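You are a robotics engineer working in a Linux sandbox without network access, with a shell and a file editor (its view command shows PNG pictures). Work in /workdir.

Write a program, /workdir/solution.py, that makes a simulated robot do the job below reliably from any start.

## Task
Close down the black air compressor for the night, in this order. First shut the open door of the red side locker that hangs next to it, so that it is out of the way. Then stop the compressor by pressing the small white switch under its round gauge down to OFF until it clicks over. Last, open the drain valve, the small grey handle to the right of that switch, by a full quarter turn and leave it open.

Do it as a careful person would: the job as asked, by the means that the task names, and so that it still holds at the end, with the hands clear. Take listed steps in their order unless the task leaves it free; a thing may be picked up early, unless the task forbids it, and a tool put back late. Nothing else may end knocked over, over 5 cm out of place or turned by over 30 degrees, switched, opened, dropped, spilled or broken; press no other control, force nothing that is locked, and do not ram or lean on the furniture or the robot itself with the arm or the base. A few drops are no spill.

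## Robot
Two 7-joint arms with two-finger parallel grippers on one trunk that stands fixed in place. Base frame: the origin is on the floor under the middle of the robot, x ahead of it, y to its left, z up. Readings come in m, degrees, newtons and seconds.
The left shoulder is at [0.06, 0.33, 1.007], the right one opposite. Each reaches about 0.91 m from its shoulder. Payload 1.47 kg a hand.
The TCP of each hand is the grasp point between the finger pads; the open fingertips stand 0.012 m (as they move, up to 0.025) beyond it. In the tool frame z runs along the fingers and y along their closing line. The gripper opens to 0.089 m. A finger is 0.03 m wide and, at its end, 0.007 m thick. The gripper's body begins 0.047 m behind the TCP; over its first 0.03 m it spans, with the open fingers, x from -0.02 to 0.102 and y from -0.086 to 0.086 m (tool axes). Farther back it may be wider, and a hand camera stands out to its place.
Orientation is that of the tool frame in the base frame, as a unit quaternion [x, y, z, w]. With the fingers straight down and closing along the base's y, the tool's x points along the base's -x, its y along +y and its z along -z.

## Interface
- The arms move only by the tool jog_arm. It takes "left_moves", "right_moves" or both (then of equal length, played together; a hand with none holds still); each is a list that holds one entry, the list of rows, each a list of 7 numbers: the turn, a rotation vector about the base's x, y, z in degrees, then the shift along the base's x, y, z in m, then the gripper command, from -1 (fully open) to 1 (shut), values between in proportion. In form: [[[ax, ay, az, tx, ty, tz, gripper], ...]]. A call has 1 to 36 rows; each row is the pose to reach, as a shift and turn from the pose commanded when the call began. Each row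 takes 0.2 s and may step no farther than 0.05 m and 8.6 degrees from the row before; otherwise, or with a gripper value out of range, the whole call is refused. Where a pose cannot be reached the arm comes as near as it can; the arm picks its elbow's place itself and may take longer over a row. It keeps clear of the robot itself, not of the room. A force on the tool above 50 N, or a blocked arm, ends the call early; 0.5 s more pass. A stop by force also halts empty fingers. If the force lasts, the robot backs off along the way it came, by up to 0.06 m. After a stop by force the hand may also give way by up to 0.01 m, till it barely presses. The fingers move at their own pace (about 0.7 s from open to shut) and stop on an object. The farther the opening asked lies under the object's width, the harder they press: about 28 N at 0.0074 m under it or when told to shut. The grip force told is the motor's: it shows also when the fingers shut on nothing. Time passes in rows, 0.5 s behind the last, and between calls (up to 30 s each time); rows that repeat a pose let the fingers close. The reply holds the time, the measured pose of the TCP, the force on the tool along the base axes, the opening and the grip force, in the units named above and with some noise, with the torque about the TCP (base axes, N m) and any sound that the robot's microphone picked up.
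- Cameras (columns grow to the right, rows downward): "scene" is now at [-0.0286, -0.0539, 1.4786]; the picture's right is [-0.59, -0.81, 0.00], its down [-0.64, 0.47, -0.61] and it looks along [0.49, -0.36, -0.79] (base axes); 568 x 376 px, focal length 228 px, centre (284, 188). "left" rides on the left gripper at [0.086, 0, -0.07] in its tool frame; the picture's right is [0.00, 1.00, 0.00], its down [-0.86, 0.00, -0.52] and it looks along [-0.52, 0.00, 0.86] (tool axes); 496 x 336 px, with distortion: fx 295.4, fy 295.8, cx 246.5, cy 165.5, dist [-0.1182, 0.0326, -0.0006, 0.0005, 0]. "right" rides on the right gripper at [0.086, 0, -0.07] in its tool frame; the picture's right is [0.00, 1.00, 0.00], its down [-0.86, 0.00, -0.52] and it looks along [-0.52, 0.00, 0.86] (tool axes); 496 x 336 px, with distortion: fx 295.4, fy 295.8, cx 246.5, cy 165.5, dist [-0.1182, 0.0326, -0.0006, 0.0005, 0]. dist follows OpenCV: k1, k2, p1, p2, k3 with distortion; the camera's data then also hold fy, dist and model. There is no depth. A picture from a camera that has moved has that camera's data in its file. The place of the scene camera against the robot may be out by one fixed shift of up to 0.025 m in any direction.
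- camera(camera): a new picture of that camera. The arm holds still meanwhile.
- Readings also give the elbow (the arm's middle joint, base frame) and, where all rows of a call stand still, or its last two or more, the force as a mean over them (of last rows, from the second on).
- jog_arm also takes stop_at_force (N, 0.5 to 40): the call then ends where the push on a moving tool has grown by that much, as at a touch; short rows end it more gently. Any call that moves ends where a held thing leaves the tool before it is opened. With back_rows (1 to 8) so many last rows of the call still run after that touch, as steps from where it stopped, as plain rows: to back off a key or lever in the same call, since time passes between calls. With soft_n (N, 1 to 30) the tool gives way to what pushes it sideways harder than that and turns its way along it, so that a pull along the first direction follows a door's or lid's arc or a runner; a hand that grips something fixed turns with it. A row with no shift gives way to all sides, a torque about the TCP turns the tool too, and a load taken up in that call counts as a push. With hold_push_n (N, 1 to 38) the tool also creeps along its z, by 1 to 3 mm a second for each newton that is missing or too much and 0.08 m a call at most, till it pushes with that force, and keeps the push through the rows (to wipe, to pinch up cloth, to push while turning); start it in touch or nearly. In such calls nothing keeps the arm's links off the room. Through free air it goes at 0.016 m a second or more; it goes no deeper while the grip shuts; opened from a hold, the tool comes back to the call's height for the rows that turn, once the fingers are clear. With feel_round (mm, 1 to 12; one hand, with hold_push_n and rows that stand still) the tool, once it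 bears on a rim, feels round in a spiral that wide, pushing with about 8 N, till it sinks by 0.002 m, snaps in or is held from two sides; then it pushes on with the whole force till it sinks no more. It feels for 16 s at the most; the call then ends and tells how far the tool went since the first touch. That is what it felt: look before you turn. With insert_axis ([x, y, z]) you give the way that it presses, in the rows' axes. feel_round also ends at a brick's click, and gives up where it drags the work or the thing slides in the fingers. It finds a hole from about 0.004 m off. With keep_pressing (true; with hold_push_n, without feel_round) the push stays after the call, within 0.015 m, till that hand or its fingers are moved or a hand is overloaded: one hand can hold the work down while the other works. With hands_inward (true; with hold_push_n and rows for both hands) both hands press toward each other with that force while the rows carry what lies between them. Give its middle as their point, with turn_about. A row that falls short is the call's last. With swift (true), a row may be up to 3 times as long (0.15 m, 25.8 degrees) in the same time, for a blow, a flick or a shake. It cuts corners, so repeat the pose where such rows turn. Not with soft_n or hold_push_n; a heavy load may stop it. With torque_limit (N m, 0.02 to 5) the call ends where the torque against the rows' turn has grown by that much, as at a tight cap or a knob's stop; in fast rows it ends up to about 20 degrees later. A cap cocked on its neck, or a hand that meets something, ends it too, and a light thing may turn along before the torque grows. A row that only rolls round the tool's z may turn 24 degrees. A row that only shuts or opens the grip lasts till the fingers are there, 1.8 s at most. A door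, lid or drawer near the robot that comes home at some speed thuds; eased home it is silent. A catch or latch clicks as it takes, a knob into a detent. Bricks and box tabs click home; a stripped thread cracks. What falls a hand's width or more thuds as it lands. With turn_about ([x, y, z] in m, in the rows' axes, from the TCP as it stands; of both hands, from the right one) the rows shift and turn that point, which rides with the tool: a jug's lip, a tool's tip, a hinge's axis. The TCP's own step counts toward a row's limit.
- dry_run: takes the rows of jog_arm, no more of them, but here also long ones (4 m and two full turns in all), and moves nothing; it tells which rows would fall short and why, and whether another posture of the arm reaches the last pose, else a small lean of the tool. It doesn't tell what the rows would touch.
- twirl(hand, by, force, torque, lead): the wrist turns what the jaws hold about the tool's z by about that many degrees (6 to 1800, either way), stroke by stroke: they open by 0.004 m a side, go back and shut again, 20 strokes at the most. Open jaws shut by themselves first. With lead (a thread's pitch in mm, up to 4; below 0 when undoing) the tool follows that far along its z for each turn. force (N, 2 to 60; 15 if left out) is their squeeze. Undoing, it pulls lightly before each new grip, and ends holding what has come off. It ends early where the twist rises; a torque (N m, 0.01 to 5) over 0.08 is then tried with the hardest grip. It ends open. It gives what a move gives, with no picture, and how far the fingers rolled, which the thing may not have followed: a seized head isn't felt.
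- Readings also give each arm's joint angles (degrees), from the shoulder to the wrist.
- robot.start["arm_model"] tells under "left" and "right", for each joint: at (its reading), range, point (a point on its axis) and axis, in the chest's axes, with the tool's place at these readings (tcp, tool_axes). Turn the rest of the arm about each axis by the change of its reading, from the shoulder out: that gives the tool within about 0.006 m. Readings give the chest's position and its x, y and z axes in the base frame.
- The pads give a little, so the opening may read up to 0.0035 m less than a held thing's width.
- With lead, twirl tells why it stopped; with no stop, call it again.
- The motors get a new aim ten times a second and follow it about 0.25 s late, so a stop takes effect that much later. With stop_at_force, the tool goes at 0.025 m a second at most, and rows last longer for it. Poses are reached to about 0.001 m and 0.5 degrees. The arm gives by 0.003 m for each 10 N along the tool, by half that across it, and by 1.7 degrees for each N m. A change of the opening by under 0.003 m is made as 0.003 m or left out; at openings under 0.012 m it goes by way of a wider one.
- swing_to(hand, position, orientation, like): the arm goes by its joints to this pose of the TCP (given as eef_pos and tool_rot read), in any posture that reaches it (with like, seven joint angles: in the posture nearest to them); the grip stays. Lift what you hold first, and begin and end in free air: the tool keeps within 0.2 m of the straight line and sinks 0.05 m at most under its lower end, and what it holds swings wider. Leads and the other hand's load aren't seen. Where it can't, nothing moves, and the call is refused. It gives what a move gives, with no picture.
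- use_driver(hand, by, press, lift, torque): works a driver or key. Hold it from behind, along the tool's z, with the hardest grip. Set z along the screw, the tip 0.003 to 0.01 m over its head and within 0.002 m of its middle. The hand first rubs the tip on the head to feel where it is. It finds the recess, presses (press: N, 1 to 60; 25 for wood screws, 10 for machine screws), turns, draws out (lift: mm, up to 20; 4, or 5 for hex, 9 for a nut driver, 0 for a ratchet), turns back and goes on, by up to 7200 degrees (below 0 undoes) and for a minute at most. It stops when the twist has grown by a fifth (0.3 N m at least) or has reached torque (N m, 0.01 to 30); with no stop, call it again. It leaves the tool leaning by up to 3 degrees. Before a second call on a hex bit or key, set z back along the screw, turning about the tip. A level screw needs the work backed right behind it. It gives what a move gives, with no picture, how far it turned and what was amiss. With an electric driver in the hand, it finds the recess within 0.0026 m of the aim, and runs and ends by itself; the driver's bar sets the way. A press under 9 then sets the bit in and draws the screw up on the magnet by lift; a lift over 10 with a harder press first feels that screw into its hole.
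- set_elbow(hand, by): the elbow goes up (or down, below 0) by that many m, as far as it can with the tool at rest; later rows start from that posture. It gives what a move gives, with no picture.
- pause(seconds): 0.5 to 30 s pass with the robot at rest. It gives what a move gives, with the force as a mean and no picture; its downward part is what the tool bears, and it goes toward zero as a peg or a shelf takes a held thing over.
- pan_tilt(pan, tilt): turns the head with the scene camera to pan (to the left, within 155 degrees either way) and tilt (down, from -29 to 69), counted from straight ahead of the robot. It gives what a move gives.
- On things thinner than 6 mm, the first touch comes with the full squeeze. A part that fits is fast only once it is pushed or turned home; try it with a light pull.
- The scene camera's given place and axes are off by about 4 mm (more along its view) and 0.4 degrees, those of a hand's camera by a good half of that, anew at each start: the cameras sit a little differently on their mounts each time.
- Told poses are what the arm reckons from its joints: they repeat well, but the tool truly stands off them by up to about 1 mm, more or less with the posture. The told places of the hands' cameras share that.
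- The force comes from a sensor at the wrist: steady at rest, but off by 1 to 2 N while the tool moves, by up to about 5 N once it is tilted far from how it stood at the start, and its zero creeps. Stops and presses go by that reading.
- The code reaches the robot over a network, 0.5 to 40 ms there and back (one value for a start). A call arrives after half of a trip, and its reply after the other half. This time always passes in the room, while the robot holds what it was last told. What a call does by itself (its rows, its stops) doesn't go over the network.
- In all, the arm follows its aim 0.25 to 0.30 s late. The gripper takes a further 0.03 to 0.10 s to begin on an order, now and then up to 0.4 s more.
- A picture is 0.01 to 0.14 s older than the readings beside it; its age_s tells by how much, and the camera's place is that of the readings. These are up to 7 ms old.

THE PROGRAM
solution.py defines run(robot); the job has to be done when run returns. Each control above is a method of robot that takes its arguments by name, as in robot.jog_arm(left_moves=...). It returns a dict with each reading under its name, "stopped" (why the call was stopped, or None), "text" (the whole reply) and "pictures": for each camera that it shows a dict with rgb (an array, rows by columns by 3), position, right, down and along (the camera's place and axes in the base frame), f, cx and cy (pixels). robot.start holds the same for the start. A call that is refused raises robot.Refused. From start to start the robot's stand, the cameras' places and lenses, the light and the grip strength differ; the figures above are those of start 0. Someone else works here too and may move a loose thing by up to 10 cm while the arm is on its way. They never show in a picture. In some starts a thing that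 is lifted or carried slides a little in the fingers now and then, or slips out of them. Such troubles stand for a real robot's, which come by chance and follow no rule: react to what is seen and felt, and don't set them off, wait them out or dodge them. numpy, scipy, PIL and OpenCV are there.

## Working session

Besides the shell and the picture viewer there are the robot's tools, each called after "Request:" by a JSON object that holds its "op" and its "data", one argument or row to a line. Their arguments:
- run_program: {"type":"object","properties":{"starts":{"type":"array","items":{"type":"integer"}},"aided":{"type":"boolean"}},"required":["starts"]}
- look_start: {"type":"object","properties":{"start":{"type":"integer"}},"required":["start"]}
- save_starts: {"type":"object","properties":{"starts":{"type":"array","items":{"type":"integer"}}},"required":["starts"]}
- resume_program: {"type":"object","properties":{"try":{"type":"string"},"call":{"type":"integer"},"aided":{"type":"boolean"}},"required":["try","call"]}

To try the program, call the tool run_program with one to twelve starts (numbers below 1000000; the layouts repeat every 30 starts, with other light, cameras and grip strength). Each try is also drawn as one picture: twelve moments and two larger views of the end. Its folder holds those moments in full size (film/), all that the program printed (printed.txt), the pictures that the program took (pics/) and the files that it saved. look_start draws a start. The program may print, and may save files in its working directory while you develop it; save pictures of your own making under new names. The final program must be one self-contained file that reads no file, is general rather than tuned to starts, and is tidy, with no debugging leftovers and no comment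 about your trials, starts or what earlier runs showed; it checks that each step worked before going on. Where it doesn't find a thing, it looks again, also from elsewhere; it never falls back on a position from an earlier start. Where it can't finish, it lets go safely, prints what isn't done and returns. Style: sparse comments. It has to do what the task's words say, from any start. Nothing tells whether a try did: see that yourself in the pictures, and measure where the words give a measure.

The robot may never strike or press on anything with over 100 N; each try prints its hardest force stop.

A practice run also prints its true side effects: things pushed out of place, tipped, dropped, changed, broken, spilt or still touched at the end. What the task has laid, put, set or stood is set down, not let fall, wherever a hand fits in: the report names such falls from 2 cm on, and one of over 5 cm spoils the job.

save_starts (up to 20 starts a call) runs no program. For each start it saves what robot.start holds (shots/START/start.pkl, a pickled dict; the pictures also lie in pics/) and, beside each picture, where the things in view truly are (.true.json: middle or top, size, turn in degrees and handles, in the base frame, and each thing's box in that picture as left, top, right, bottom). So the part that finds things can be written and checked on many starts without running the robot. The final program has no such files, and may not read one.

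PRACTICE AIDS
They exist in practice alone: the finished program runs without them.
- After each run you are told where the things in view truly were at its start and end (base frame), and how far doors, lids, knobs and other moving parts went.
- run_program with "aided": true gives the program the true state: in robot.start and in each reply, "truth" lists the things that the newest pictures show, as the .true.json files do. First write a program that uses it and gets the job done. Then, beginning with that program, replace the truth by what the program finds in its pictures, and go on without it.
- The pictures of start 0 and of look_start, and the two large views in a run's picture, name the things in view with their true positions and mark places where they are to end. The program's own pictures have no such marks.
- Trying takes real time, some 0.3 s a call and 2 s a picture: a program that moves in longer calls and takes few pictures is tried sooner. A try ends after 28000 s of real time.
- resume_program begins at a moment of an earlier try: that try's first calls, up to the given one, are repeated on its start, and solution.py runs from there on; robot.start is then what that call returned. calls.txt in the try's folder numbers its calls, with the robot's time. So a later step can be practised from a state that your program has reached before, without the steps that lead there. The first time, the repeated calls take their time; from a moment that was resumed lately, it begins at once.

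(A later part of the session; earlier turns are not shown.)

```bash
cd /workdir && wc main.py && cat main.py | sed -n 1,330p
```

```text
  708  4181 35572 main.py
"""Closes down the air compressor: locker door shut, switch OFF, drain valve open."""
import cv2
import numpy as np
from scipy.ndimage import map_coordinates
from scipy.sparse.csgraph import dijkstra
from scipy.spatial.distance import cdist
from scipy.spatial.transform import Rotation

HANDS = ('left', 'right')
UP = np.array([0., 0., 1.])
PARKED = np.array([-70., -20, 0, 80, 0, 80, 0])
# Points that fill the shut fingers, pads and backing, in the tool frame.
FINGERS = np.hstack([np.mgrid[-.015:.015:9j, -.007:.007:5j, -.016:.024:41j].reshape(3, -1),
                     np.mgrid[-.0085:.0085:5j, -.0125:.0125:5j, -.02:.016:37j].reshape(3, -1)]).T

# Balls that cover an upright arm: link, forward, outward and up from the shoulder, radius.
LINK_BALLS = np.array([
    [1, 0, 0, 0, .065], [1, 0, -.04, 0, .06],
    [2, 0, -.085, 0, .06], [2, 0, -.085, .07, .055], [2, 0, -.05, .14, .06], [2, 0, 0, .14, .06], [2, 0, 0, .2, .055],
    [3, .02, 0, .25, .055], [3, .052, -.005, .293, .06], [3, .052, .04, .293, .055],
    [4, .052, .085, .293, .055], [4, .015, .085, .35, .05], [4, -.025, .06, .41, .055], [4, -.025, 0, .41, .058],
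    [4, -.025, 0, .47, .05],
    [5, -.025, .01, .52, .048], [5, -.025, .045, .575, .042], [5, -.025, .06, .636, .048],
    [6, -.025, -.015, .636, .055], [6, -.1, 0, .615, .052], [6, -.1, 0, .665, .05], [6, -.1, 0, .71, .046]])
# Balls that cover the shut hand, in the tool frame. The last two are the fingers.
HAND_BALLS = np.array([
    [0, 0, -.14, .046], [0, .018, -.105, .043], [0, -.018, -.105, .043], [0, .03, -.075, .033], [0, -.03, -.075, .033],
    [0, .018, -.045, .024], [0, -.018, -.045, .024], [.055, 0, -.11, .022], [.086, 0, -.07, .028],
    [0, 0, -.015, .019], [0, 0, .008, .017]])
PLATE = ((-.14, -.46, .66), (.17, .46, .745))
TRUNK = [PLATE, ((-.14, -.04, 0), (-.04, .04, 1.45)), ((-.15, -.09, 1.38), (.02, .09, 1.6)),
         ((-.15, -.15, 0), (.15, .15, .7)), ((0, .27, .74), (.12, .39, .95)), ((0, -.39, .74), (.12, -.27, .95))]

# The shape of the locker and its tool chest, from the floor under the door's hinge: corners, and whether it is red.
CABINET = [((.02, -.002, .33), (.46, .313, 1.075), True), ((.01, .313, .085), (.46, 1.09, 1.064), True),
           ((.012, .313, 1.064), (.46, 1.09, 1.075), False)]
DOOR = ((-.002, -.004, .34), (.015, .304, 1.066))
DOOR_HANDLE = ((-.045, .11, .755), (0, .29, .775))

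# The shape of the compressor's panel, from the switch's pivot.
SWITCH_HEIGHT = .645
GAUGE, VALVE = np.array([-.01, -.015, .145]), np.array([0, -.08, .015])
TOGGLE = ((-.034, -.008, -.006), (0, .008, .006))
LEVER = ((-.034, -.0065, -.044), (-.024, .0065, .008))
RING = np.array([(0, np.cos(a), np.sin(a)) for a in np.arange(16) * np.pi / 8])
LIGHT_MARKS = np.vstack([GAUGE + .0335 * RING, np.linspace((0, .015, .062), (0, -.07, .062), 8),
                         np.linspace((0, .018, .05), (0, -.108, .05), 8), [(0, .009, .035), (0, -.009, .035)],
                         [(-.01, 0, 0), (-.02, 0, 0), VALVE + (-.03, 0, 0), VALVE + (-.03, 0, -.012)]])
DARK_MARKS = np.vstack([GAUGE + .046 * RING, np.linspace((0, .015, .085), (0, -.11, .085), 8),
                        np.linspace((0, -.035, .035), (0, -.11, .035), 6), [(0, -.09, .064), (0, -.105, .064)],
                        np.linspace((0, -.038, .02), (0, -.038, -.05), 6)])

rng = np.random.default_rng(0)


class Failed(Exception):
    pass


# Geometry

class Frame:
    """An upright frame. Those of the furniture have x pointing into it and y to the left."""

    def __init__(self, origin, yaw):
        self.origin, self.yaw = np.array(origin, float), yaw
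        self.rot = Rotation.from_euler('z', yaw, degrees=True).as_matrix()

    def out(self, points):
        return np.asarray(points) @ self.rot.T + self.origin

    def into(self, points):
        return (np.asarray(points) - self.origin) @ self.rot

    def turned(self, angle):
        return Frame(self.origin, self.yaw + angle)

    def shifted(self, offset):
        return Frame(self.out(offset), self.yaw)


BASE = Frame([0, 0, 0], 0)


def pointing(yaw, pitch, slant=0):
    """Tool axes for fingers that point along yaw and down by pitch, then slant to the left, the camera under them."""
    return Rotation.from_euler('xyz', [-slant, 90 + pitch, yaw], degrees=True).as_matrix()


def keep_out(locker, door, panel=None):
    """Boxes for the arms to stay out of: the furniture, and all that lies well away from the work."""
    boxes = [(locker, (0, -.015, .3), (.5, .33, 1.08)), (locker, (-.045, .31, 0), (.5, 3, 1.08)),
             (locker.turned(door), *DOOR), (locker.turned(door), *DOOR_HANDLE),
             (locker, (.45, -3, 0), (3, 3, 3)), (locker, (-3, -3, 0), (3, -1.1, 3)),
             (locker, (-3, -3, 0), (-.64, -.47, 1))]
    if panel is None:
        return boxes + [(locker, (-.1, -1, 0), (.5, -.06, 1.05))]
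    return boxes + [(panel, (0, -.42, -.2), (.5, .065, .395)), (panel, (-.043, -.46, -.7), (.5, .115, -.065))]


def box_gaps(balls, radius, boxes):
    gap = np.ones(balls.shape[:2])
    for frame, low, high in boxes:
        local = frame.into(balls)
        over = np.maximum(low - local, local - high)
        gap = np.minimum(gap, np.linalg.norm(np.maximum(over, 0), axis=2) + np.minimum(over.max(2), 0) - radius)
    return gap.min(1)


def ball_gaps(a, a_radius, b, b_radius):
    return (np.linalg.norm(a[:, :, None] - b[:, None], axis=3) - a_radius[:, None] - b_radius).min((1, 2))


def entry(origin, way, low, high):
    """How far rays go till they meet a box. Origin and way are given axis by axis."""
    near, far = 0, np.inf
    for o, w, a, b in zip(origin, way, low, high):
        with np.errstate(all='ignore'):
            a, b = (a - o) / w, (b - o) / w
        near, far = np.maximum(near, np.minimum(a, b)), np.minimum(far, np.maximum(a, b))
    return np.where(near < far, near, np.inf)


# Seeing

class View:
    """A picture with its rays, and the part of it that the robot itself doesn't hide."""

    def __init__(self, camera, picture, balls, radius):
        self.on_hand = camera in HANDS
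        self.rgb = np.asarray(picture['rgb'], np.float32)
        self.origin = np.array(picture['position'], float)
        self.axes = np.array([picture['right'], picture['down'], picture['along']], float)
        self.focal = np.array([picture['f'], picture.get('fy', picture['f'])])
        self.centre = np.array([picture['cx'], picture['cy']])
        self.dist = np.array(picture.get('dist', np.zeros(5)), float)
        pixels = np.indices(self.rgb.shape[:2], float)[::-1].reshape(2, -1).T
        lens = np.vstack([np.c_[np.diag(self.focal), self.centre], UP])
        way = np.c_[cv2.undistortPoints(pixels[:, None], lens, self.dist)[:, 0], np.ones(len(pixels))] @ self.axes
        self.way = (way / np.linalg.norm(way, axis=1, keepdims=True)).reshape(self.rgb.shape)
        self.free = np.isinf(entry(self.origin, self.way.transpose(2, 0, 1), *PLATE))
        for ball, size in zip(balls - self.origin, radius):
            if ball @ ball > (size + .005) ** 2:
                self.free &= self.way @ ball < np.sqrt(ball @ ball - size ** 2)

    def sample(self, image, points):
        """The image's values where the points show, and whether they do."""
        local = (points - self.origin) @ self.axes.T
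        flat = local[..., :2] / np.maximum(local[..., 2:], .001)
        square = (flat ** 2).sum(-1, keepdims=True)
        at = (flat * (1 + self.dist[0] * square + self.dist[1] * square ** 2) * self.focal + self.centre).T[::-1]
        return map_coordinates(image, at, order=1).T, map_coordinates(self.free, at, order=0).T

    def contrast(self, place, blur):
        """How much lighter than their ground small things near place are."""
        scale = self.focal[0] / np.linalg.norm(place - self.origin)
        shade = np.log(cv2.GaussianBlur(self.rgb.mean(2), (0, 0), max(.5, blur * scale)) + 5)
        return cv2.morphologyEx(shade, cv2.MORPH_TOPHAT, np.ones((int(.018 * scale) * 2 + 1,) * 2))

    def red_samples(self):
        """Rays, densest along the borders of red, how red each is and how much area it stands for."""
        r, g, b = cv2.GaussianBlur(self.rgb, (0, 0), .8).transpose(2, 0, 1)
        hue, strength = (g - b) / np.maximum(r - b, 1), (r - np.minimum(g, b)) / (r + 12)
        red = np.clip((.33 - hue) / .12, 0, 1) * np.clip((strength - .3) / .12, 0, 1)
        chance = np.where(np.abs(cv2.blur(cv2.medianBlur(red, 5), (13, 13)) - .5) < .35, .12, .008)
        taken = self.free & (rng.random(red.shape) < chance)
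        return self.way[taken], red[taken], .008 / chance[taken]


def evolve(score, guess, spread, rounds, brood=60):
    """Climbs score, a function of many guesses at once, by random steps that learn from the best ones."""
    guess, scatter = np.array(guess, float), np.eye(len(guess))
    for _ in range(rounds):
        steps = rng.multivariate_normal(np.zeros(len(guess)), scatter, brood)
        best = steps[np.argsort(-score(guess + steps * spread))[:brood // 6]]
        guess, scatter = guess + best.mean(0) * spread, .55 * scatter + .45 * best.T @ best / len(best)
    return guess, score(guess[None])[0]


def shows_red(guess, origin, way):
    """Which rays meet red, for each guess of the locker's x, y, yaw and the door's angle."""
    guess, way = guess.astype(np.float32), way.astype(np.float32).T
    offset = (origin - np.c_[guess[:, :2], np.zeros(len(guess))]).astype(np.float32).T[..., None]

    def local(angle):
        c, s = np.cos(np.radians(angle))[:, None], np.sin(np.radians(angle))[:, None]
        return [(c * v[0] + s * v[1], c * v[1] - s * v[0], v[2]) for v in (offset, way)]

    rays = local(guess[:, 2])
    depth = {True: entry(*local(guess[:, 2] + guess[:, 3]), *DOOR), False: np.inf}
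    for low, high, red in CABINET:
        depth[red] = np.minimum(depth[red], entry(*rays, low, high))
    return depth[True] < depth[False]


def fit_locker(views, known=None):
    """Fits the locker's shape to the red in the views. Gives its frame, the door's angle and the overlap."""
    samples = [view.red_samples() for view in views]

    def overlap(guess, rough=True):
        both = either = 0
        for view, (way, red, area) in zip(views, samples):
            origin = view.origin + (0 if view.on_hand or rough else guess[:, 4:])
            way, red, weight = (way[::4], red[::4], area[::4]) if rough else (way, red, np.ones(len(red)))
            shown = shows_red(guess, origin, way)
            both, either = both + shown @ (red * weight), either + shown @ ((1 - red) * weight) + red @ weight
        return both / (either + 1)

    def fine(guess):
        """The last three figures of a guess are the shift of the scene camera."""
        strain = ((guess[:, 4:] / .02) ** 2).sum(1)
        if known:
            strain += (((guess[:, :3] - seeds[0, :3]) / [.004, .004, .5]) ** 2).sum(1)
        return overlap(guess, rough=False) - .002 * strain

    if known:
        seeds = np.array([[*known.origin[:2], known.yaw, angle] for angle in range(0, 101, 2)])
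        guess = seeds[overlap(seeds).argmax()]
    else:
        seeds = rng.uniform([.35, -.7, -100, 0], [1.1, .5, 100, 100], (3000, 4))
        seeds[:, :2] = Rotation.from_euler('z', seeds[:, 2:3], degrees=True).apply(seeds[:, :3] * [1, 1, 0])[:, :2]
        climbs = [evolve(overlap, seed, [.06, .06, 8, 15], 12) for seed in seeds[np.argsort(-overlap(seeds))[:8]]]
        guess = max(climbs, key=lambda climb: climb[1])[0]
    guess, _ = evolve(fine, [*guess, 0, 0, 0], [.012, .012, 1.5, 3, .008, .008, .008], 36)
    return Frame([*guess[:2], 0], guess[2]), guess[3], overlap(guess[None])[0]


def spot_panel(view, locker):
    """Searches right of the locker for the gauge and its label. Gives the panel's frame and the likeness."""
    marks = np.vstack([LIGHT_MARKS, DARK_MARKS]) @ locker.rot.T
    light = np.arange(len(marks)) < len(LIGHT_MARKS)
    contrast = view.contrast(locker.out([0, -.25, SWITCH_HEIGHT]), .002)

    def likeness(guess):
        value, seen = view.sample(contrast, locker.out(guess)[:, None] + marks)
        count = seen.sum(1, keepdims=True) + 1e-6
        a, b = ((v - (v * seen).sum(1, keepdims=True) / count) * seen for v in (value, light))
        match = (a * b).sum(1) / np.sqrt(((a * a).sum(1) + .5) * ((b * b).sum(1) + .1))
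        return match * seen.mean(1) ** .3 - .01 * ((guess[:, 2] - SWITCH_HEIGHT) / .003) ** 2

    grid = np.mgrid[-.1:.12:.003, -.6:-.03:.003].reshape(2, -1).T
    grid = np.c_[grid, np.full(len(grid), SWITCH_HEIGHT)]
    place, match = evolve(likeness, grid[likeness(grid).argmax()], [.004, .004, .002], 10)
    return locker.shifted(place), match


def shows_controls(guess, origin, way):
    """Which rays meet the switch and which the valve, for each guess of their place and their two angles."""
    shown = []
    for axis, pivot, box, angle in (('y', 0, TOGGLE, -guess[:, 3:4]), ('x', VALVE, LEVER, guess[:, 4:5])):
        back = Rotation.from_euler(axis, angle, degrees=True)
        start = back.apply(origin - pivot - guess[:, :3]).T[..., None]
        shown.append(np.isfinite(entry(start, (back.as_matrix() @ way.T).transpose(1, 0, 2), *box)))
    return shown


def fit_controls(views, panel):
    """Gives the panel's frame, the angles of switch and valve, and how much of the fainter of the two shows."""
    samples = []
    for view in views:
        origin, way = panel.into(view.origin), view.way[::2, ::2] @ panel.rot
        near = np.isfinite(entry(origin, way.transpose(2, 0, 1), (-.035, -.14, -.045), (-.015, .025, .04)))
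        near &= view.free[::2, ::2]
        contrast = view.contrast(panel.origin, 0)
        level = np.percentile(np.r_[contrast[::2, ::2][near], .5], 96)
        bright = cv2.GaussianBlur(np.clip((contrast / (level + .01) - .35) * 4, -1, 1), (0, 0), 2.5)
        samples.append((origin, way[near], bright[::2, ::2][near]))

    def cover(guess):
        return sum(np.logical_or(*shows_controls(guess, origin, way)) @ bright for origin, way, bright in samples)

    seeds = np.mgrid[-.01:.01:3j, -.012:.012:5j, 0:1, -25:25:2j, 0:90:7j].reshape(5, -1).T
    guess, _ = evolve(cover, seeds[cover(seeds).argmax()], [.005, .003, .003, 6, 5], 30)
    shown = np.hstack([np.vstack(shows_controls(guess[None], origin, way)) for origin, way, _ in samples])
    lit = shown & (np.hstack([bright for _, _, bright in samples]) > 0)
    return panel.shifted(guess[:3]), guess[3], guess[4], (lit.sum(1) / (shown.sum(1) + 5)).min()


# Moving

class Arm:
    """An arm's kinematics, for many postures at once."""

    def __init__(self, hand, start):
        model = start['arm_model'][hand]
        chest, origin = np.array(start['chest axes']).T, np.array(start['chest position'])
        self.low, self.high = np.array(model['range'], float).T
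        self.at = np.array(model['at'])
        self.axis = np.array(model['axis']) @ chest.T
        self.axis /= np.linalg.norm(self.axis, axis=1, keepdims=True)
        self.point = np.array(model['point']) @ chest.T + origin
        self.tcp = chest @ model['tcp'] + origin
        self.tool = Rotation.from_matrix(chest @ np.array(model['tool_axes']).T).as_matrix()
        turn, shift = self.links(np.zeros((1, 7)))
        link = LINK_BALLS[:, 0].astype(int) - 1
        upright = self.point[0] + LINK_BALLS[:, 1:4] * [1, 1 if hand == 'left' else -1, 1]
        self.ball_at = np.vstack([np.einsum('bji,bj->bi', turn[0, link], upright - shift[0, link]),
                                  self.tcp + HAND_BALLS[:, :3] @ self.tool.T])
        self.ball_link = np.r_[link, [6] * len(HAND_BALLS)]
        self.radius = np.r_[LINK_BALLS[:, 4], HAND_BALLS[:, 3]]

    def links(self, q):
        angle = np.radians(np.atleast_2d(q) - self.at)
        turn, shift = np.empty((len(angle), 7, 3, 3)), np.empty((len(angle), 7, 3))
        rot, pos = np.eye(3), np.zeros(3)
        for j in range(7):
            step = Rotation.from_rotvec(angle[:, j, None] * self.axis[j]).as_matrix()
            pos = pos + (rot @ (self.point[j] - step @ self.point[j])[..., None])[..., 0]
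            rot = rot @ step
            turn[:, j], shift[:, j] = rot, pos
        return turn, shift

    def pose(self, q):
        turn, shift = self.links(q)
        return turn[:, 6] @ self.tcp + shift[:, 6], turn[:, 6] @ self.tool

    def balls(self, q):
        turn, shift = self.links(q)
        return np.einsum('nbij,bj->nbi', turn[:, self.ball_link], self.ball_at) + shift[:, self.ball_link]

    def solve(self, q, pos, rot, steps):
        """Postures near q that put the tool at pos and rot, and which of them get there."""
        for _ in range(steps):
            turn, shift = self.links(q)
            tcp = turn[:, 6] @ self.tcp + shift[:, 6]
            twist = Rotation.from_matrix(rot @ (turn[:, 6] @ self.tool).transpose(0, 2, 1)).as_rotvec()
            miss = np.c_[pos - tcp, .3 * twist]
            axis = np.einsum('njab,jb->nja', turn, self.axis)
            point = np.einsum('njab,jb->nja', turn, self.point) + shift
            jac = np.concatenate([np.cross(axis, tcp[:, None] - point), .3 * axis], 2)
```

```bash
cd /workdir && cat main.py | sed -n 330,800p; ls runs; ls runs/013_start0
```

```text
            jac = np.concatenate([np.cross(axis, tcp[:, None] - point), .3 * axis], 2)
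            gram = jac.transpose(0, 2, 1) @ jac + 2e-4 * np.eye(6)
            move = np.degrees(jac @ np.linalg.solve(gram, miss[..., None]))[..., 0]
            move *= 25 / np.maximum(25, np.abs(move).max(1, keepdims=True))
            q = np.clip(q + move, self.low + 2, self.high - 2)
        return q, np.linalg.norm(miss, axis=1) < .001


def other(hand):
    return HANDS[hand == 'left']


class Body:
    def __init__(self, robot):
        self.robot, self.now = robot, robot.start
        self.arms = {hand: Arm(hand, robot.start) for hand in HANDS}

    def call(self, control, **args):
        self.now = getattr(self.robot, control)(**args)
        return self.now

    def joints(self, hand):
        return np.array(self.now[f'{hand}_joint angles'], float)

    def pose(self, hand):
        return np.array(self.now[f'{hand}_eef_pos']), Rotation.from_quat(self.now[f'{hand}_tool_rot']).as_matrix()

    def view(self, camera, picture=None):
        picture = picture or self.robot.camera(camera=camera)['pictures'][camera]
        balls, radius = [], []
        for hand, arm in self.arms.items():
            pos, rot = self.pose(hand)
            half = self.now[f'{hand}_gripper_width'] / 2
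            fingers = [(0, side * (half + y), z) for side in (-1, 1) for y, z in ((0, .006), (.008, -.02), (.018, -.04))]
            balls += [*arm.balls(self.joints(hand))[0, :-2], *(pos + fingers @ rot.T)]
            radius += [*arm.radius[:-2], *[.02] * len(fingers)]
        return View(camera, picture, np.array(balls), radius)

    def clearance(self, hand, q, boxes, other_q, touching=False):
        """The least gap to the boxes and the rest of the robot. Fingers meant to touch are left out."""
        arm, idle = self.arms[hand], self.arms[other(hand)]
        balls, link = arm.balls(q), arm.ball_link

        def part(which):
            return balls[:, which], arm.radius[which]

        own = np.min([box_gaps(*part(link >= 2), [(BASE, *box) for box in TRUNK]),
                      ball_gaps(*part(link >= 4), *part(link <= 1)), ball_gaps(*part(link == 6), *part(link == 3)),
                      ball_gaps(balls, arm.radius, idle.balls(other_q), idle.radius)], axis=0)
        return np.minimum(box_gaps(*part(np.s_[:-2 if touching else None]), boxes), own + .01)

    def posture(self, hand, rot, way):
        """The roomiest posture from which the tool can pass along way, a list of places and their boxes."""
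        arm = self.arms[hand]
        q = rng.uniform([-140, -50, -90, 30, -150, -60, -170], [90, 80, 140, 150, 150, 120, 170], (80, 7))
        q, reached = arm.solve(q, way[0][0], rot, 40)
        first, gap, slack = q, .04, 35
        for place, boxes in way:
            q, there = arm.solve(q, place, rot, 7)
            reached &= there
            gap = np.minimum(gap, self.clearance(hand, q, boxes, PARKED, touching=True))
            slack = np.minimum(slack, np.minimum(q - arm.low, arm.high - q).min(1))
        merit = 1000 * gap + slack - .03 * np.abs(first - self.joints(hand)).sum(1)
        merit[~reached | (gap < .008) | (slack < 5)] = -np.inf
        return merit.max(), first[merit.argmax()]

    def route(self, hand, goal, boxes):
        """Postures on a clear way to goal: the shortest way through a random roadmap, checked edge by edge."""
        arm, start, other_q = self.arms[hand], self.joints(hand), self.joints(other(hand))
        ends = np.array([start, goal])
        end_gaps = self.clearance(hand, ends, boxes, other_q)

        def clear(a, b, step):
            q = np.linspace(a, b, int(np.abs(b - a).max() / step) + 2)
            need = np.minimum((end_gaps + .0005 * cdist(q, ends, 'chebyshev')).min(1) - .008, .04)
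            return (self.clearance(hand, q, boxes, other_q) > need).all()

        if clear(start, goal, 2):
            return [goal]
        via = start + rng.random((600, 1)) * (goal - start) + rng.normal(size=(600, 7)) * rng.uniform(8, 50, (600, 1))
        via = np.clip(via, arm.low + 8, arm.high - 8)
        nodes = np.vstack([ends, via[self.clearance(hand, via, boxes, other_q) > .04][:250]])
        cost = cdist(nodes, nodes) ** 1.3 + 60
        for _ in range(400):
            onward = dijkstra(cost, indices=1, return_predecessors=True)[1]
            if onward[0] < 0:
                break
            at, path = 0, []
            while at != 1 and all(clear(nodes[at], nodes[onward[at]], step) for step in (12, 2)):
                at = onward[at]
                path.append(nodes[at])
            if at == 1:
                return path
            cost[at, onward[at]] = cost[onward[at], at] = 0
        return []

    def hop(self, hand, goal):
        """A short swing. Tells whether it ended in the posture meant."""
        arm = self.arms[hand]
        pos, rot = arm.pose(goal)
        try:
            reply = self.call('swing_to', hand=hand, position=pos[0].tolist(), like=goal.tolist(),
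                              orientation=Rotation.from_matrix(rot[0]).as_quat().tolist())
        except self.robot.Refused as e:
            print('DBG refused', hand, goal.round(), e)
            return False
        if reply['stopped']:
            raise Failed(f'the {hand} arm was stopped on its way: {reply["stopped"]}')
        off = np.linalg.norm(arm.balls(goal) - arm.balls(self.joints(hand)), axis=2).max()
        if off > .015: print('DBG hop', hand, goal.round(), self.joints(hand).round(), off.round(3))
        return off < .03

    def travel(self, hand, goal, boxes):
        """Goes in short hops, since on a long swing the arm may pick another posture."""
        for _ in range(5):
            path = self.route(hand, goal, boxes)
            print('DBG travel', hand, self.joints(hand).round(), [q.round().tolist() for q in path], self.now['time'])
            hops = [q for a, b in zip([self.joints(hand), *path], path)
                    for q in np.linspace(a, b, int(np.abs(b - a).max() / 15) + 2)[1:]]
            if hops and all(self.hop(hand, q) for q in hops):
                return
        raise Failed(f'no clear way was found for the {hand} arm')

    def park(self, hand, boxes):
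        if np.abs(self.joints(hand) - PARKED).max() > 15:
            self.travel(hand, PARKED, boxes)

    def lift_hands(self, height):
        rows = [[0, 0, 0, 0, 0, z, 1] for z in np.r_[0, np.linspace(0, height, 5)].tolist()]
        if self.call('jog_arm', left_moves=[rows], right_moves=[rows])['stopped']:
            raise Failed('the hands could not be lifted')

    def slide(self, hand, places, step=.015, **options):
        """Moves the shut hand straight from place to place. Tells whether it was stopped on the way."""
        path = [self.pose(hand)[0]]
        for place in places:
            path += list(np.linspace(path[-1], place, int(np.linalg.norm(place - path[-1]) / step) + 2)[1:])
        for k in range(1, len(path), 36):
            rows = [[0, 0, 0, *(place - path[k - 1]).tolist(), 1] for place in path[k:k + 36]]
            if self.call('jog_arm', **{f'{hand}_moves': [rows]}, **options)['stopped']:
                return True
        return False

    def move(self, hand, places, **options):
        if self.slide(hand, places, **options):
            raise Failed(f'the {hand} hand met something: {self.now["stopped"]}')
        if np.linalg.norm(self.pose(hand)[0] - places[-1]) > .015:
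            raise Failed(f'the {hand} hand fell short of its goal')


# The job

def door_place(locker, rot, angle, height, gap=0.):
    """Where the TCP is when the fingers are that gap off the door's outer face, above its handle."""
    door = locker.turned(angle)
    return door.out([-gap - (FINGERS @ rot.T @ door.rot)[:, 0].max(), .24, height])


def looking_place(panel, rot, back, left=0., up=0.):
    """Where the TCP is when the hand's camera has both controls in sight, clear of the fingers."""
    return panel.out([-.02, -.045 + left, up]) - rot @ [.006, 0, back]


def switch_place(panel, rot, gap, height):
    """Where the TCP is when the fingertips' lower edge is that far off the panel and above the switch's pivot."""
    return panel.out([-gap, 0, height]) - rot @ [.015, 0, .024]


def valve_place(panel, rot, angle, gap=0., back=0.):
    """Where the TCP is when the fingers are that gap behind the lever, which is open by angle."""
    fingers = FINGERS @ rot.T @ panel.rot
    depth = -.014 - fingers[:, 0].max()
    section = fingers[np.abs(fingers[:, 0] + depth + .029) < .0052, 1:]
    corner = section[(section @ [-1, 2]).argmax()]
    s, c = np.sin(np.radians(angle)), np.cos(np.radians(angle))
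    along, push = np.array([-s, -c]), np.array([-c, s])
    across = (.033 - corner @ along) * along - (LEVER[1][1] + gap + (section @ push).max()) * push
    return panel.out(VALVE + [depth - back, *across])


class Job:
    def __init__(self, robot):
        self.body = Body(robot)
        self.views = [self.body.view(camera, picture) for camera, picture in robot.start['pictures'].items()]
        self.hand = self.rot = None
        self.locker = self.panel = None
        self.door = self.switch = self.valve = None

    def boxes(self):
        return keep_out(self.locker, self.door, self.panel)

    def take_stance(self, options):
        """Brings the best suited arm to the start of its way. Options are tool axes and a way, the better first."""
        stances = [(*self.body.posture(hand, rot, way), 4 * rank, hand, rot)
                   for rank, (rot, way) in enumerate(options) for hand in HANDS]
        merit, q, _, hand, rot = max(stances, key=lambda s: s[0] - s[2] + 15 * (s[3] == self.hand))
        print('DBG stance', hand, q.round(), [round(s[0] - s[2]) if np.isfinite(s[0]) else None for s in stances])
        if np.isinf(merit):
            raise Failed('neither arm has room to get there')
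        self.hand = None
        self.body.park(other(hand), self.boxes())
        self.body.travel(hand, q, self.boxes())
        self.hand, self.rot = hand, rot

    def look_down(self, left):
        """Looks down the front of the furniture, that far left of the door's hinge."""
        place = self.locker.out([-.22, left, 1.14])
        self.take_stance([(pointing(self.locker.yaw + yaw, 90), [(place, self.boxes())]) for yaw in (0, 25, -25)])
        self.views.append(self.body.view(self.hand))
        return self.views[-1]

    def withdraw(self):
        if self.hand:
            self.body.slide(self.hand, [self.body.pose(self.hand)[0] - .06 * self.locker.rot[:, 0]])

    def find_locker(self):
        pan, tilt = self.body.now['head pan, tilt']
        self.locker, self.door, overlap = fit_locker(self.views)
        self.body.lift_hands(.12)
        for turn in (0, 35, -35):
            if overlap > .75:
                break
            self.body.lift_hands(.05)
            self.body.call('pan_tilt', pan=float(np.clip(pan + turn, -150, 150)), tilt=tilt)
            self.views += [self.body.view(camera) for camera in ('scene', *HANDS)]
            self.locker, self.door, overlap = fit_locker(self.views[-6:])
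        print('DBG locker', self.locker.origin.round(4), round(self.locker.yaw, 2), round(self.door, 1), round(overlap, 3))
        if overlap <= .75:
            raise Failed('the locker was not found')

    def push_door(self):
        """Eases the door home along its arc. Tells whether it was felt to arrive."""
        options = []
        for height, pitch in ((.96, 20), (1.065, 90), (1.02, 35)):
            rot = pointing(self.locker.yaw + self.door / 2, pitch)
            options.append((rot, [(door_place(self.locker, rot, share * self.door, height, gap),
                                   keep_out(self.locker, share * self.door))
                                  for share, gap in ((1, .05), (1, 0), (.5, 0), (0, 0), (0, .1))]))
        self.take_stance(options)
        height = self.body.pose(self.hand)[0][2]
        arc = [door_place(self.locker, self.rot, angle, height) for angle in np.linspace(self.door + 3, -5, 16)]
        stopped = self.body.slide(self.hand, arc, stop_at_force=6)
        here = self.body.pose(self.hand)[0]
        short = (door_place(self.locker, self.rot, 0, height) - here) @ self.locker.rot[:, 0]
        print('DBG door push', stopped, short.round(4), self.body.now.get('heard'), self.body.now[self.hand + '_force'])
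        self.body.move(self.hand, [here - .1 * self.locker.rot[:, 0]])
        return stopped and short < .018

    def shut_door(self):
        self.find_locker()
        for _ in range(3):
            home = self.push_door()
            if home:
                self.door = 0
            for left in (.08, -.05):
                _, angle, overlap = fit_locker([self.look_down(left)], self.locker)
                print('DBG door', angle, overlap)
                if overlap > .7:
                    self.door = max(angle, 0)
                    break
            if home and self.door < 5:
                self.door = 0
                return
        raise Failed('the door does not stay shut')

    def face_panel(self):
        options = []
        for slant in (0, -20, 20, -40, 40):
            rot = pointing(self.locker.yaw, 25, slant)
            places = [looking_place(self.panel, rot, .17), looking_place(self.panel, rot, .125, .035),
                      looking_place(self.panel, rot, .125, -.035), switch_place(self.panel, rot, .02, .03),
                      switch_place(self.panel, rot, .02, -.004), valve_place(self.panel, rot, 0, .008),
                      valve_place(self.panel, rot, 90, -.005)]
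            options.append((rot, [(place, self.boxes()) for place in places]))
        self.take_stance(options)

    def find_controls(self):
        for left in (None, -.2, -.35, -.1):
            views = [view for view in self.views if view.on_hand] if left is None else [self.look_down(left)]
            spots = [spot_panel(view, self.locker) for view in views]
            print('DBG spots', [(self.locker.into(s[0].origin).round(3).tolist(), round(float(s[1]), 2)) for s in spots])
            panel, match = max(spots, key=lambda spot: spot[1])
            if match > .55:
                self.panel = panel
                self.face_panel()
                if self.see_controls():
                    return
                self.withdraw()
        raise Failed('the gauge and its switch were not found')

    def see_controls(self):
        """Measures place and angles of the switch and the valve from two sides. Tells whether they were made out."""
        for back, up in ((.125, 0), (.15, .015), (.135, -.01)):
            views = []
            for left in (.035, -.035):
                self.body.move(self.hand, [looking_place(self.panel, self.rot, back, left, up)])
                views.append(self.body.view(self.hand))
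            panel, switch, valve, shown = fit_controls(views, self.panel)
            print('DBG controls', panel.origin.round(4), round(switch, 1), round(valve, 1), round(shown, 2))
            if shown > .5:
                self.panel, self.switch, self.valve = panel, switch, valve
                return True
        return False

    def check_controls(self):
        if not self.see_controls():
            raise Failed('the switch and the valve could not be made out')

    def press_switch(self, lowest):
        def at(gap, height):
            return switch_place(self.panel, self.rot, gap, height)

        gap = .02
        self.body.move(self.hand, [at(.055, .03)])
        if self.body.slide(self.hand, [at(gap, .03)], step=.003, stop_at_force=5):
            gap += (at(gap, .03) - self.body.pose(self.hand)[0]) @ self.panel.rot[:, 0] + .005
            self.body.move(self.hand, [at(gap, .03)])
        stopped = self.body.slide(self.hand, [at(gap, lowest)], step=.0015, stop_at_force=8)
        print('DBG switch', gap, stopped, self.body.now.get('heard'), self.body.now[self.hand + '_force'])
        self.body.move(self.hand, [at(gap, .025), at(.06, .03)])

    def switch_off(self):
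        self.find_controls()
        for lowest in (-.003, -.006, -.009):
            if self.switch > -10:
                self.press_switch(lowest)
                self.check_controls()
        if self.switch > -10:
            raise Failed('the switch does not click over')

    def turn_valve(self, beyond):
        """Pushes the lever round, and at last straight up against its stop."""
        def at(angle, gap=0., back=0.):
            return valve_place(self.panel, self.rot, angle, gap, back)

        def force():
            return np.array(self.body.now[f'{self.hand}_force'])

        start = float(np.clip(self.valve, 0, 80))
        self.body.move(self.hand, [at(start, .009, .04)])
        self.body.move(self.hand, [at(start, .009)], step=.004, stop_at_force=6)
        unloaded = force()
        arc = [at(angle) for angle in np.linspace(start, 80, int((80 - start) / 4) + 1)]
        if not self.body.slide(self.hand, arc, step=.003, stop_at_force=22):
            print('DBG arc', force() - unloaded)
            more = max(20 - np.linalg.norm(force() - unloaded), 8)
            self.body.slide(self.hand, [at(86), at(86) + beyond * UP], step=.001, stop_at_force=float(more))
        here = self.body.pose(self.hand)[0]
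        print('DBG end', (self.panel.into(here) - self.panel.into(at(90))).round(4), force(), bool(self.body.now['stopped']))
        away = here + self.panel.rot @ [0, .003, -.007]
        self.body.move(self.hand, [away, away - .04 * self.panel.rot[:, 0]])

    def open_valve(self):
        for beyond in (.01, .013, .016):
            self.turn_valve(beyond)
            self.check_controls()
            if self.valve > 87:
                break
        else:
            raise Failed(f'the valve opens by only {self.valve:.0f} degrees')
        if self.switch > -10:
            raise Failed('the switch is no longer at OFF')


def run(robot):
    job = Job(robot)
    steps = [('shut the locker door', job.shut_door), ('switch the compressor off', job.switch_off),
             ('open the drain valve', job.open_valve)]
    try:
        while steps:
            steps[0][1]()
            steps.pop(0)
        print('The door is shut, the switch is OFF and the drain valve is open.')
    except (Failed, robot.Refused) as trouble:
        print(f'Not done: {", ".join(name for name, _ in steps)} ({trouble}).')
    try:
        job.withdraw()
    except robot.Refused as trouble:
        print(f'The hand could not draw back ({trouble}).')
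002_start1
004_start1
005_start1
006_start1
007_start0
007_start1
007_start3
008_start0
008_start1
008_start2
008_start3
009_start2
010_start2
011_start2
012_start2
013_start0
013_start1
013_start2
013_start3
calls.txt
film
film.png
pics
printed.txt
solution.py
```

View /workdir/runs/013_start3/film.png

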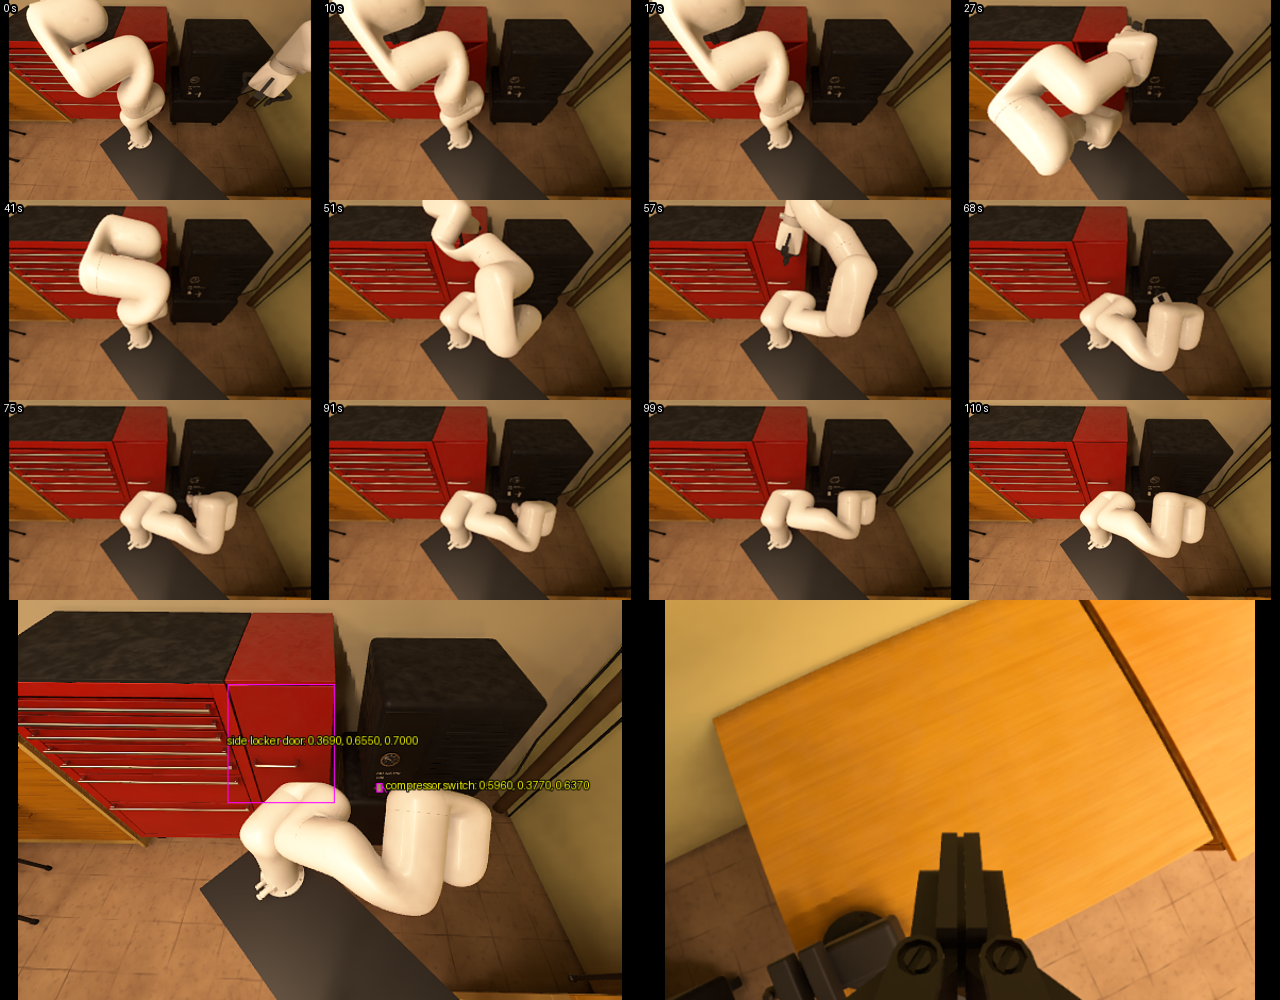

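```bash
cd /workdir && for s in 0 1 2 3; do echo == $s; cat runs/013_start$s/printed.txt | cut -c1-260; done
```

```text
== 0
DBG locker [ 0.5395 -0.4705  0.    ] -44.78 39.6 0.938
DBG stance left [  33.   28.   31.  106. -119.   45.  -54.] [62, 49, None, None, 50, 44]
DBG travel right [-60. -42.  21. 114.  14. 105. 140.] [[-70.0, -20.0, 0.0, 80.0, 0.0, 80.0, 0.0]] 4.2
DBG travel left [  29.   18.   20.   72.   -6.   91. -133.] [[44.0, 6.0, 32.0, 91.0, -79.0, 66.0, -90.0], [33.0, 28.0, 31.0, 106.0, -119.0, 45.0, -54.0]] 15.9
DBG door push True -0.0034 click [-2.9, 2.8, 0.9]
DBG stance right [  -1.  -16.    9.  105.    3.   91. -127.] [None, 68, None, 61, None, 60]
DBG travel left [  30.   40.   22.   85. -123.   31.  -60.] [[-70.0, -20.0, 0.0, 80.0, 0.0, 80.0, 0.0]] 36.4
DBG hop left [-37.   0.   7.  82. -41.  64. -20.] [-24.   0.  -5.  82. -41.  64. -20.] 0.019
DBG travel right [-68. -20.  -1.  80.  -1.  80.   0.] [[-1.0, -16.0, 9.0, 105.0, 3.0, 91.0, -127.0]] 49.5
DBG door -0.5518448351750491 0.9161434660836079
DBG spots [([-0.01, -0.202, 0.644], 0.84), ([-0.1, -0.594, 0.645], -0.0), ([-0.007, -0.204, 0.642], 0.66)]
DBG stance right [  3.  40.  10. 144. -82.  77. -12.] [None, None, None, None, None, None, None, 36, None, 29]
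DBG travel right [  -2.  -16.   11.  105.    3.   91. -127.] [[3.0, 40.0, 10.0, 144.0, -82.0, 77.0, -12.0]] 59.4
DBG controls [ 0.3891 -0.6058  0.6448] 21.3 0.5 0.9
DBG switch 0.02 False click [-1.1, 0.8, 4.8]
DBG controls [ 0.3887 -0.606   0.6428] -20.3 -0.7 0.95
DBG arc [ 1.8  0.1 -5.2]
DBG end [-0.0008 -0.      0.0018] [-3.2  4.  -2.1] True
DBG controls [ 0.3885 -0.6055  0.6436] -22.4 90.6 0.94
The door is shut, the switch is OFF and the drain valve is open.
== 1
DBG locker [0.7177 0.002  0.    ] -0.19 39.6 0.923
DBG stance left [ 46.  -5.  -3. 144. -97.  58. -44.] [62, 60, None, None, 51, 51]
DBG travel right [  81.  -26.  -44.   98.  -18.  102. -143.] [[-70.0, -20.0, 0.0, 80.0, 0.0, 80.0, 0.0]] 3.7
DBG travel left [  40.   -7.  -11.   97.   -1.   90. -151.] [[49.0, 1.0, -1.0, 129.0, -44.0, 77.0, -83.0], [46.0, -5.0, -3.0, 144.0, -97.0, 58.0, -44.0]] 15.4
DBG door push True 0.0018 click [-0.2, 0.1, -0.5]
DBG stance left [  31.    7.   -2.   80.    0.   93. -126.] [60, 55, 61, 44, 51, 50]
DBG travel left [  35.   -1.  -15.  139. -117.   43.  -40.] [[34.0, 4.0, -6.0, 114.0, -66.0, 65.0, -89.0], [31.0, 7.0, -2.0, 80.0, 0.0, 93.0, -126.0]] 36.1
DBG door -0.029198705703406724 0.9039055603277015
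DBG spots [([-0.009, -0.208, 0.644], 0.86), ([-0.016, -0.209, 0.645], 0.65), ([-0.012, -0.207, 0.644], 0.71)]
DBG stance right [  32.   38.    2.  132. -120.   62.  -19.] [None, 42, None, 55, None, 32, None, 36, None, 33]
DBG travel left [  33.    7.   -4.   80.    0.   93. -126.] [[-70.0, -20.0, 0.0, 80.0, 0.0, 80.0, 0.0]] 45.5
DBG hop left [ 10.   1.  -3.  80.   0.  90. -98.] [ 21.   1. -15.  80.   1.  90. -98.] 0.016
DBG hop left [ -1.  -2.  -3.  80.   0.  88. -84.] [ 16.  -2. -19.  80.  -0.  88. -84.] 0.025
DBG travel right [-69. -20.  -1.  80.  -0.  80.   0.] [[32.0, 38.0, 2.0, 132.0, -120.0, 62.0, -19.0]] 59.1
DBG controls [ 0.7042 -0.2059  0.6452] 24.2 0.3 0.9
DBG switch 0.02 False click [-0.5, 0.0, 0.5]
DBG controls [ 0.7035 -0.2057  0.6439] -20.3 -0.8 0.98
DBG arc [-2.6 -0.5 -5.8]
DBG end [-0.0016 -0.0013  0.0017] [  0.2  -2.3 -14.8] False
DBG controls [ 0.7035 -0.2059  0.645 ] -22.2 90.8 0.96
The door is shut, the switch is OFF and the drain valve is open.
== 2
DBG locker [7.694e-01 2.000e-04 0.000e+00] -0.21 40.2 0.936
DBG stance left [  44.    2.   -5.  135. -100.   54.  -45.] [62, 60, None, None, 51, None]
DBG travel right [  92.  -38.  -52.   98.  -30.  105. -142.] [[-70.0, -20.0, 0.0, 80.0, 0.0, 80.0, 0.0]] 3.3
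DBG travel left [  40.  -10.  -13.   94.   -2.   95. -153.] [[47.0, 6.0, -4.0, 122.0, -46.0, 75.0, -84.0], [44.0, 2.0, -5.0, 135.0, -100.0, 54.0, -45.0]] 15.4
DBG door push True 0.0038 click [-1.3, 0.3, -0.3]
DBG stance left [ -10.   27.   58.   64.  -23.  100. -140.] [61, None, 60, None, 45, None]
DBG travel left [  30.    7.  -12.  129. -118.   39.  -40.] [[-10.0, 27.0, 58.0, 64.0, -23.0, 100.0, -140.0]] 36.6
DBG door -0.866963851159914 0.9441622803548423
DBG spots [([-0.011, -0.206, 0.645], 0.82), ([-0.009, -0.205, 0.645], 0.66), ([-0.008, -0.209, 0.643], 0.66)]
DBG stance right [  29.   41.    0.  124. -122.   58.  -23.] [None, 47, None, 56, None, 34, None, 36, None, 33]
DBG travel left [  -9.   26.   55.   64.  -22.  100. -141.] [[-70.0, -20.0, 0.0, 80.0, 0.0, 80.0, 0.0]] 44.3
DBG travel right [-69. -20.  -1.  80.  -1.  80.   0.] [[29.0, 41.0, 0.0, 124.0, -122.0, 58.0, -23.0]] 59.5
DBG controls [ 0.7557 -0.2039  0.6476] 23.1 0.6 0.89
DBG switch 0.02 False click [1.1, -0.6, 0.9]
DBG controls [ 0.7561 -0.2042  0.6459] -19.6 -0.1 0.97
DBG arc [-1.4  1.9 -5. ]
DBG end [-0.0017 -0.0008 -0.0007] [-4.1  1.8 -0.6] True
DBG controls [ 0.7545 -0.2039  0.647 ] -22.1 89.6 0.94
The door is shut, the switch is OFF and the drain valve is open.
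== 3
DBG locker [0.4768 0.543  0.    ] 45.9 40.0 0.846
DBG stance left [-34. -59.  33. 160. 156. -44.  72.] [None, None, None, None, 27, None]
DBG travel right [  35.   20.   10.   56.   -4.  105. -137.] [[-70.0, -20.0, 0.0, 80.0, 0.0, 80.0, 0.0]] 3.7
DBG hop right [-18.  -0.   5.  68.  -2.  92. -68.] [ -2.  -0. -10.  68.  -2.  92. -68.] 0.023
DBG travel left [-81. -12.  -7.  94.  -1.  97.  92.] [[-60.0, -27.0, -9.0, 112.0, 48.0, 68.0, 78.0], [-42.0, -37.0, 9.0, 128.0, 82.0, 24.0, 79.0], [-20.0, -49.0, 32.0, 153.0, 123.0, -26.0, 75.0], [-34.0, -59.0, 33.0, 160.0, 156.0, -44.0, 72.0]] 16.6
DBG door push True 0.0 click [-0.7, 0.5, 0.7]
DBG stance left [-119.  -71.   30.  120.   34.  123.  138.] [61, None, 55, None, 53, None]
DBG travel left [-44. -47.   8. 159. 132. -25.  66.] [[-78.0, -49.0, 17.0, 148.0, 91.0, 34.0, 106.0], [-105.0, -64.0, 26.0, 139.0, 73.0, 88.0, 120.0], [-119.0, -71.0, 30.0, 120.0, 34.0, 123.0, 138.0]] 42.6
DBG hop left [-85. -53.  19. 146.  87.  47. 109.] [-81. -52.  17. 146.  85.  44. 110.] 0.016
DBG hop left [-92. -57.  21. 144.  82.  61. 113.] [-88. -56.  20. 144.  80.  57. 114.] 0.018
DBG hop left [-98. -61.  24. 141.  77.  74. 116.] [-94. -59.  22. 142.  75.  70. 117.] 0.021
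DBG hop left [-105.  -64.   26.  139.   73.   88.  120.] [-101.  -63.   25.  140.   70.   84.  121.] 0.023
DBG hop left [-110.  -67.   27.  133.   60.   99.  126.] [-106.  -65.   27.  133.   58.   96.  128.] 0.022
DBG hop left [-115.  -69.   29.  126.   47.  111.  132.] [-111.  -67.   28.  127.   46.  109.  134.] 0.018
DBG door 1.1133841658484616 0.9314530700681596
DBG spots [([-0.02, -0.196, 0.645], 0.71), ([0.056, -0.061, 0.645], 0.08), ([-0.016, -0.205, 0.643], 0.71)]
DBG stance left [-99. -52. 134. 130. -70.  33. -20.] [60, None, 46, None, 49, None, 6, None, None, None]
DBG travel left [-117.  -70.   30.  120.   34.  122.  140.] [[-106.0, -67.0, 59.0, 123.0, -0.0, 102.0, 118.0], [-83.0, -65.0, 116.0, 127.0, -42.0, 80.0, 57.0], [-99.0, -52.0, 134.0, 130.0, -70.0, 33.0, -20.0]] 54.0
DBG controls [0.6065 0.3886 0.6458] 26.1 -0.1 0.79
DBG switch 0.02 False click [0.6, 0.9, 0.5]
DBG controls [0.6068 0.3878 0.6451] -20.2 -0.8 0.95
DBG arc [-2.2 -0.5 -4.9]
DBG end [-0.0023 -0.0006  0.0002] [-2.2 -0.1  0.1] True
DBG controls [0.6066 0.3876 0.6465] -23.1 90.9 0.92
The door is shut, the switch is OFF and the drain valve is open.
```

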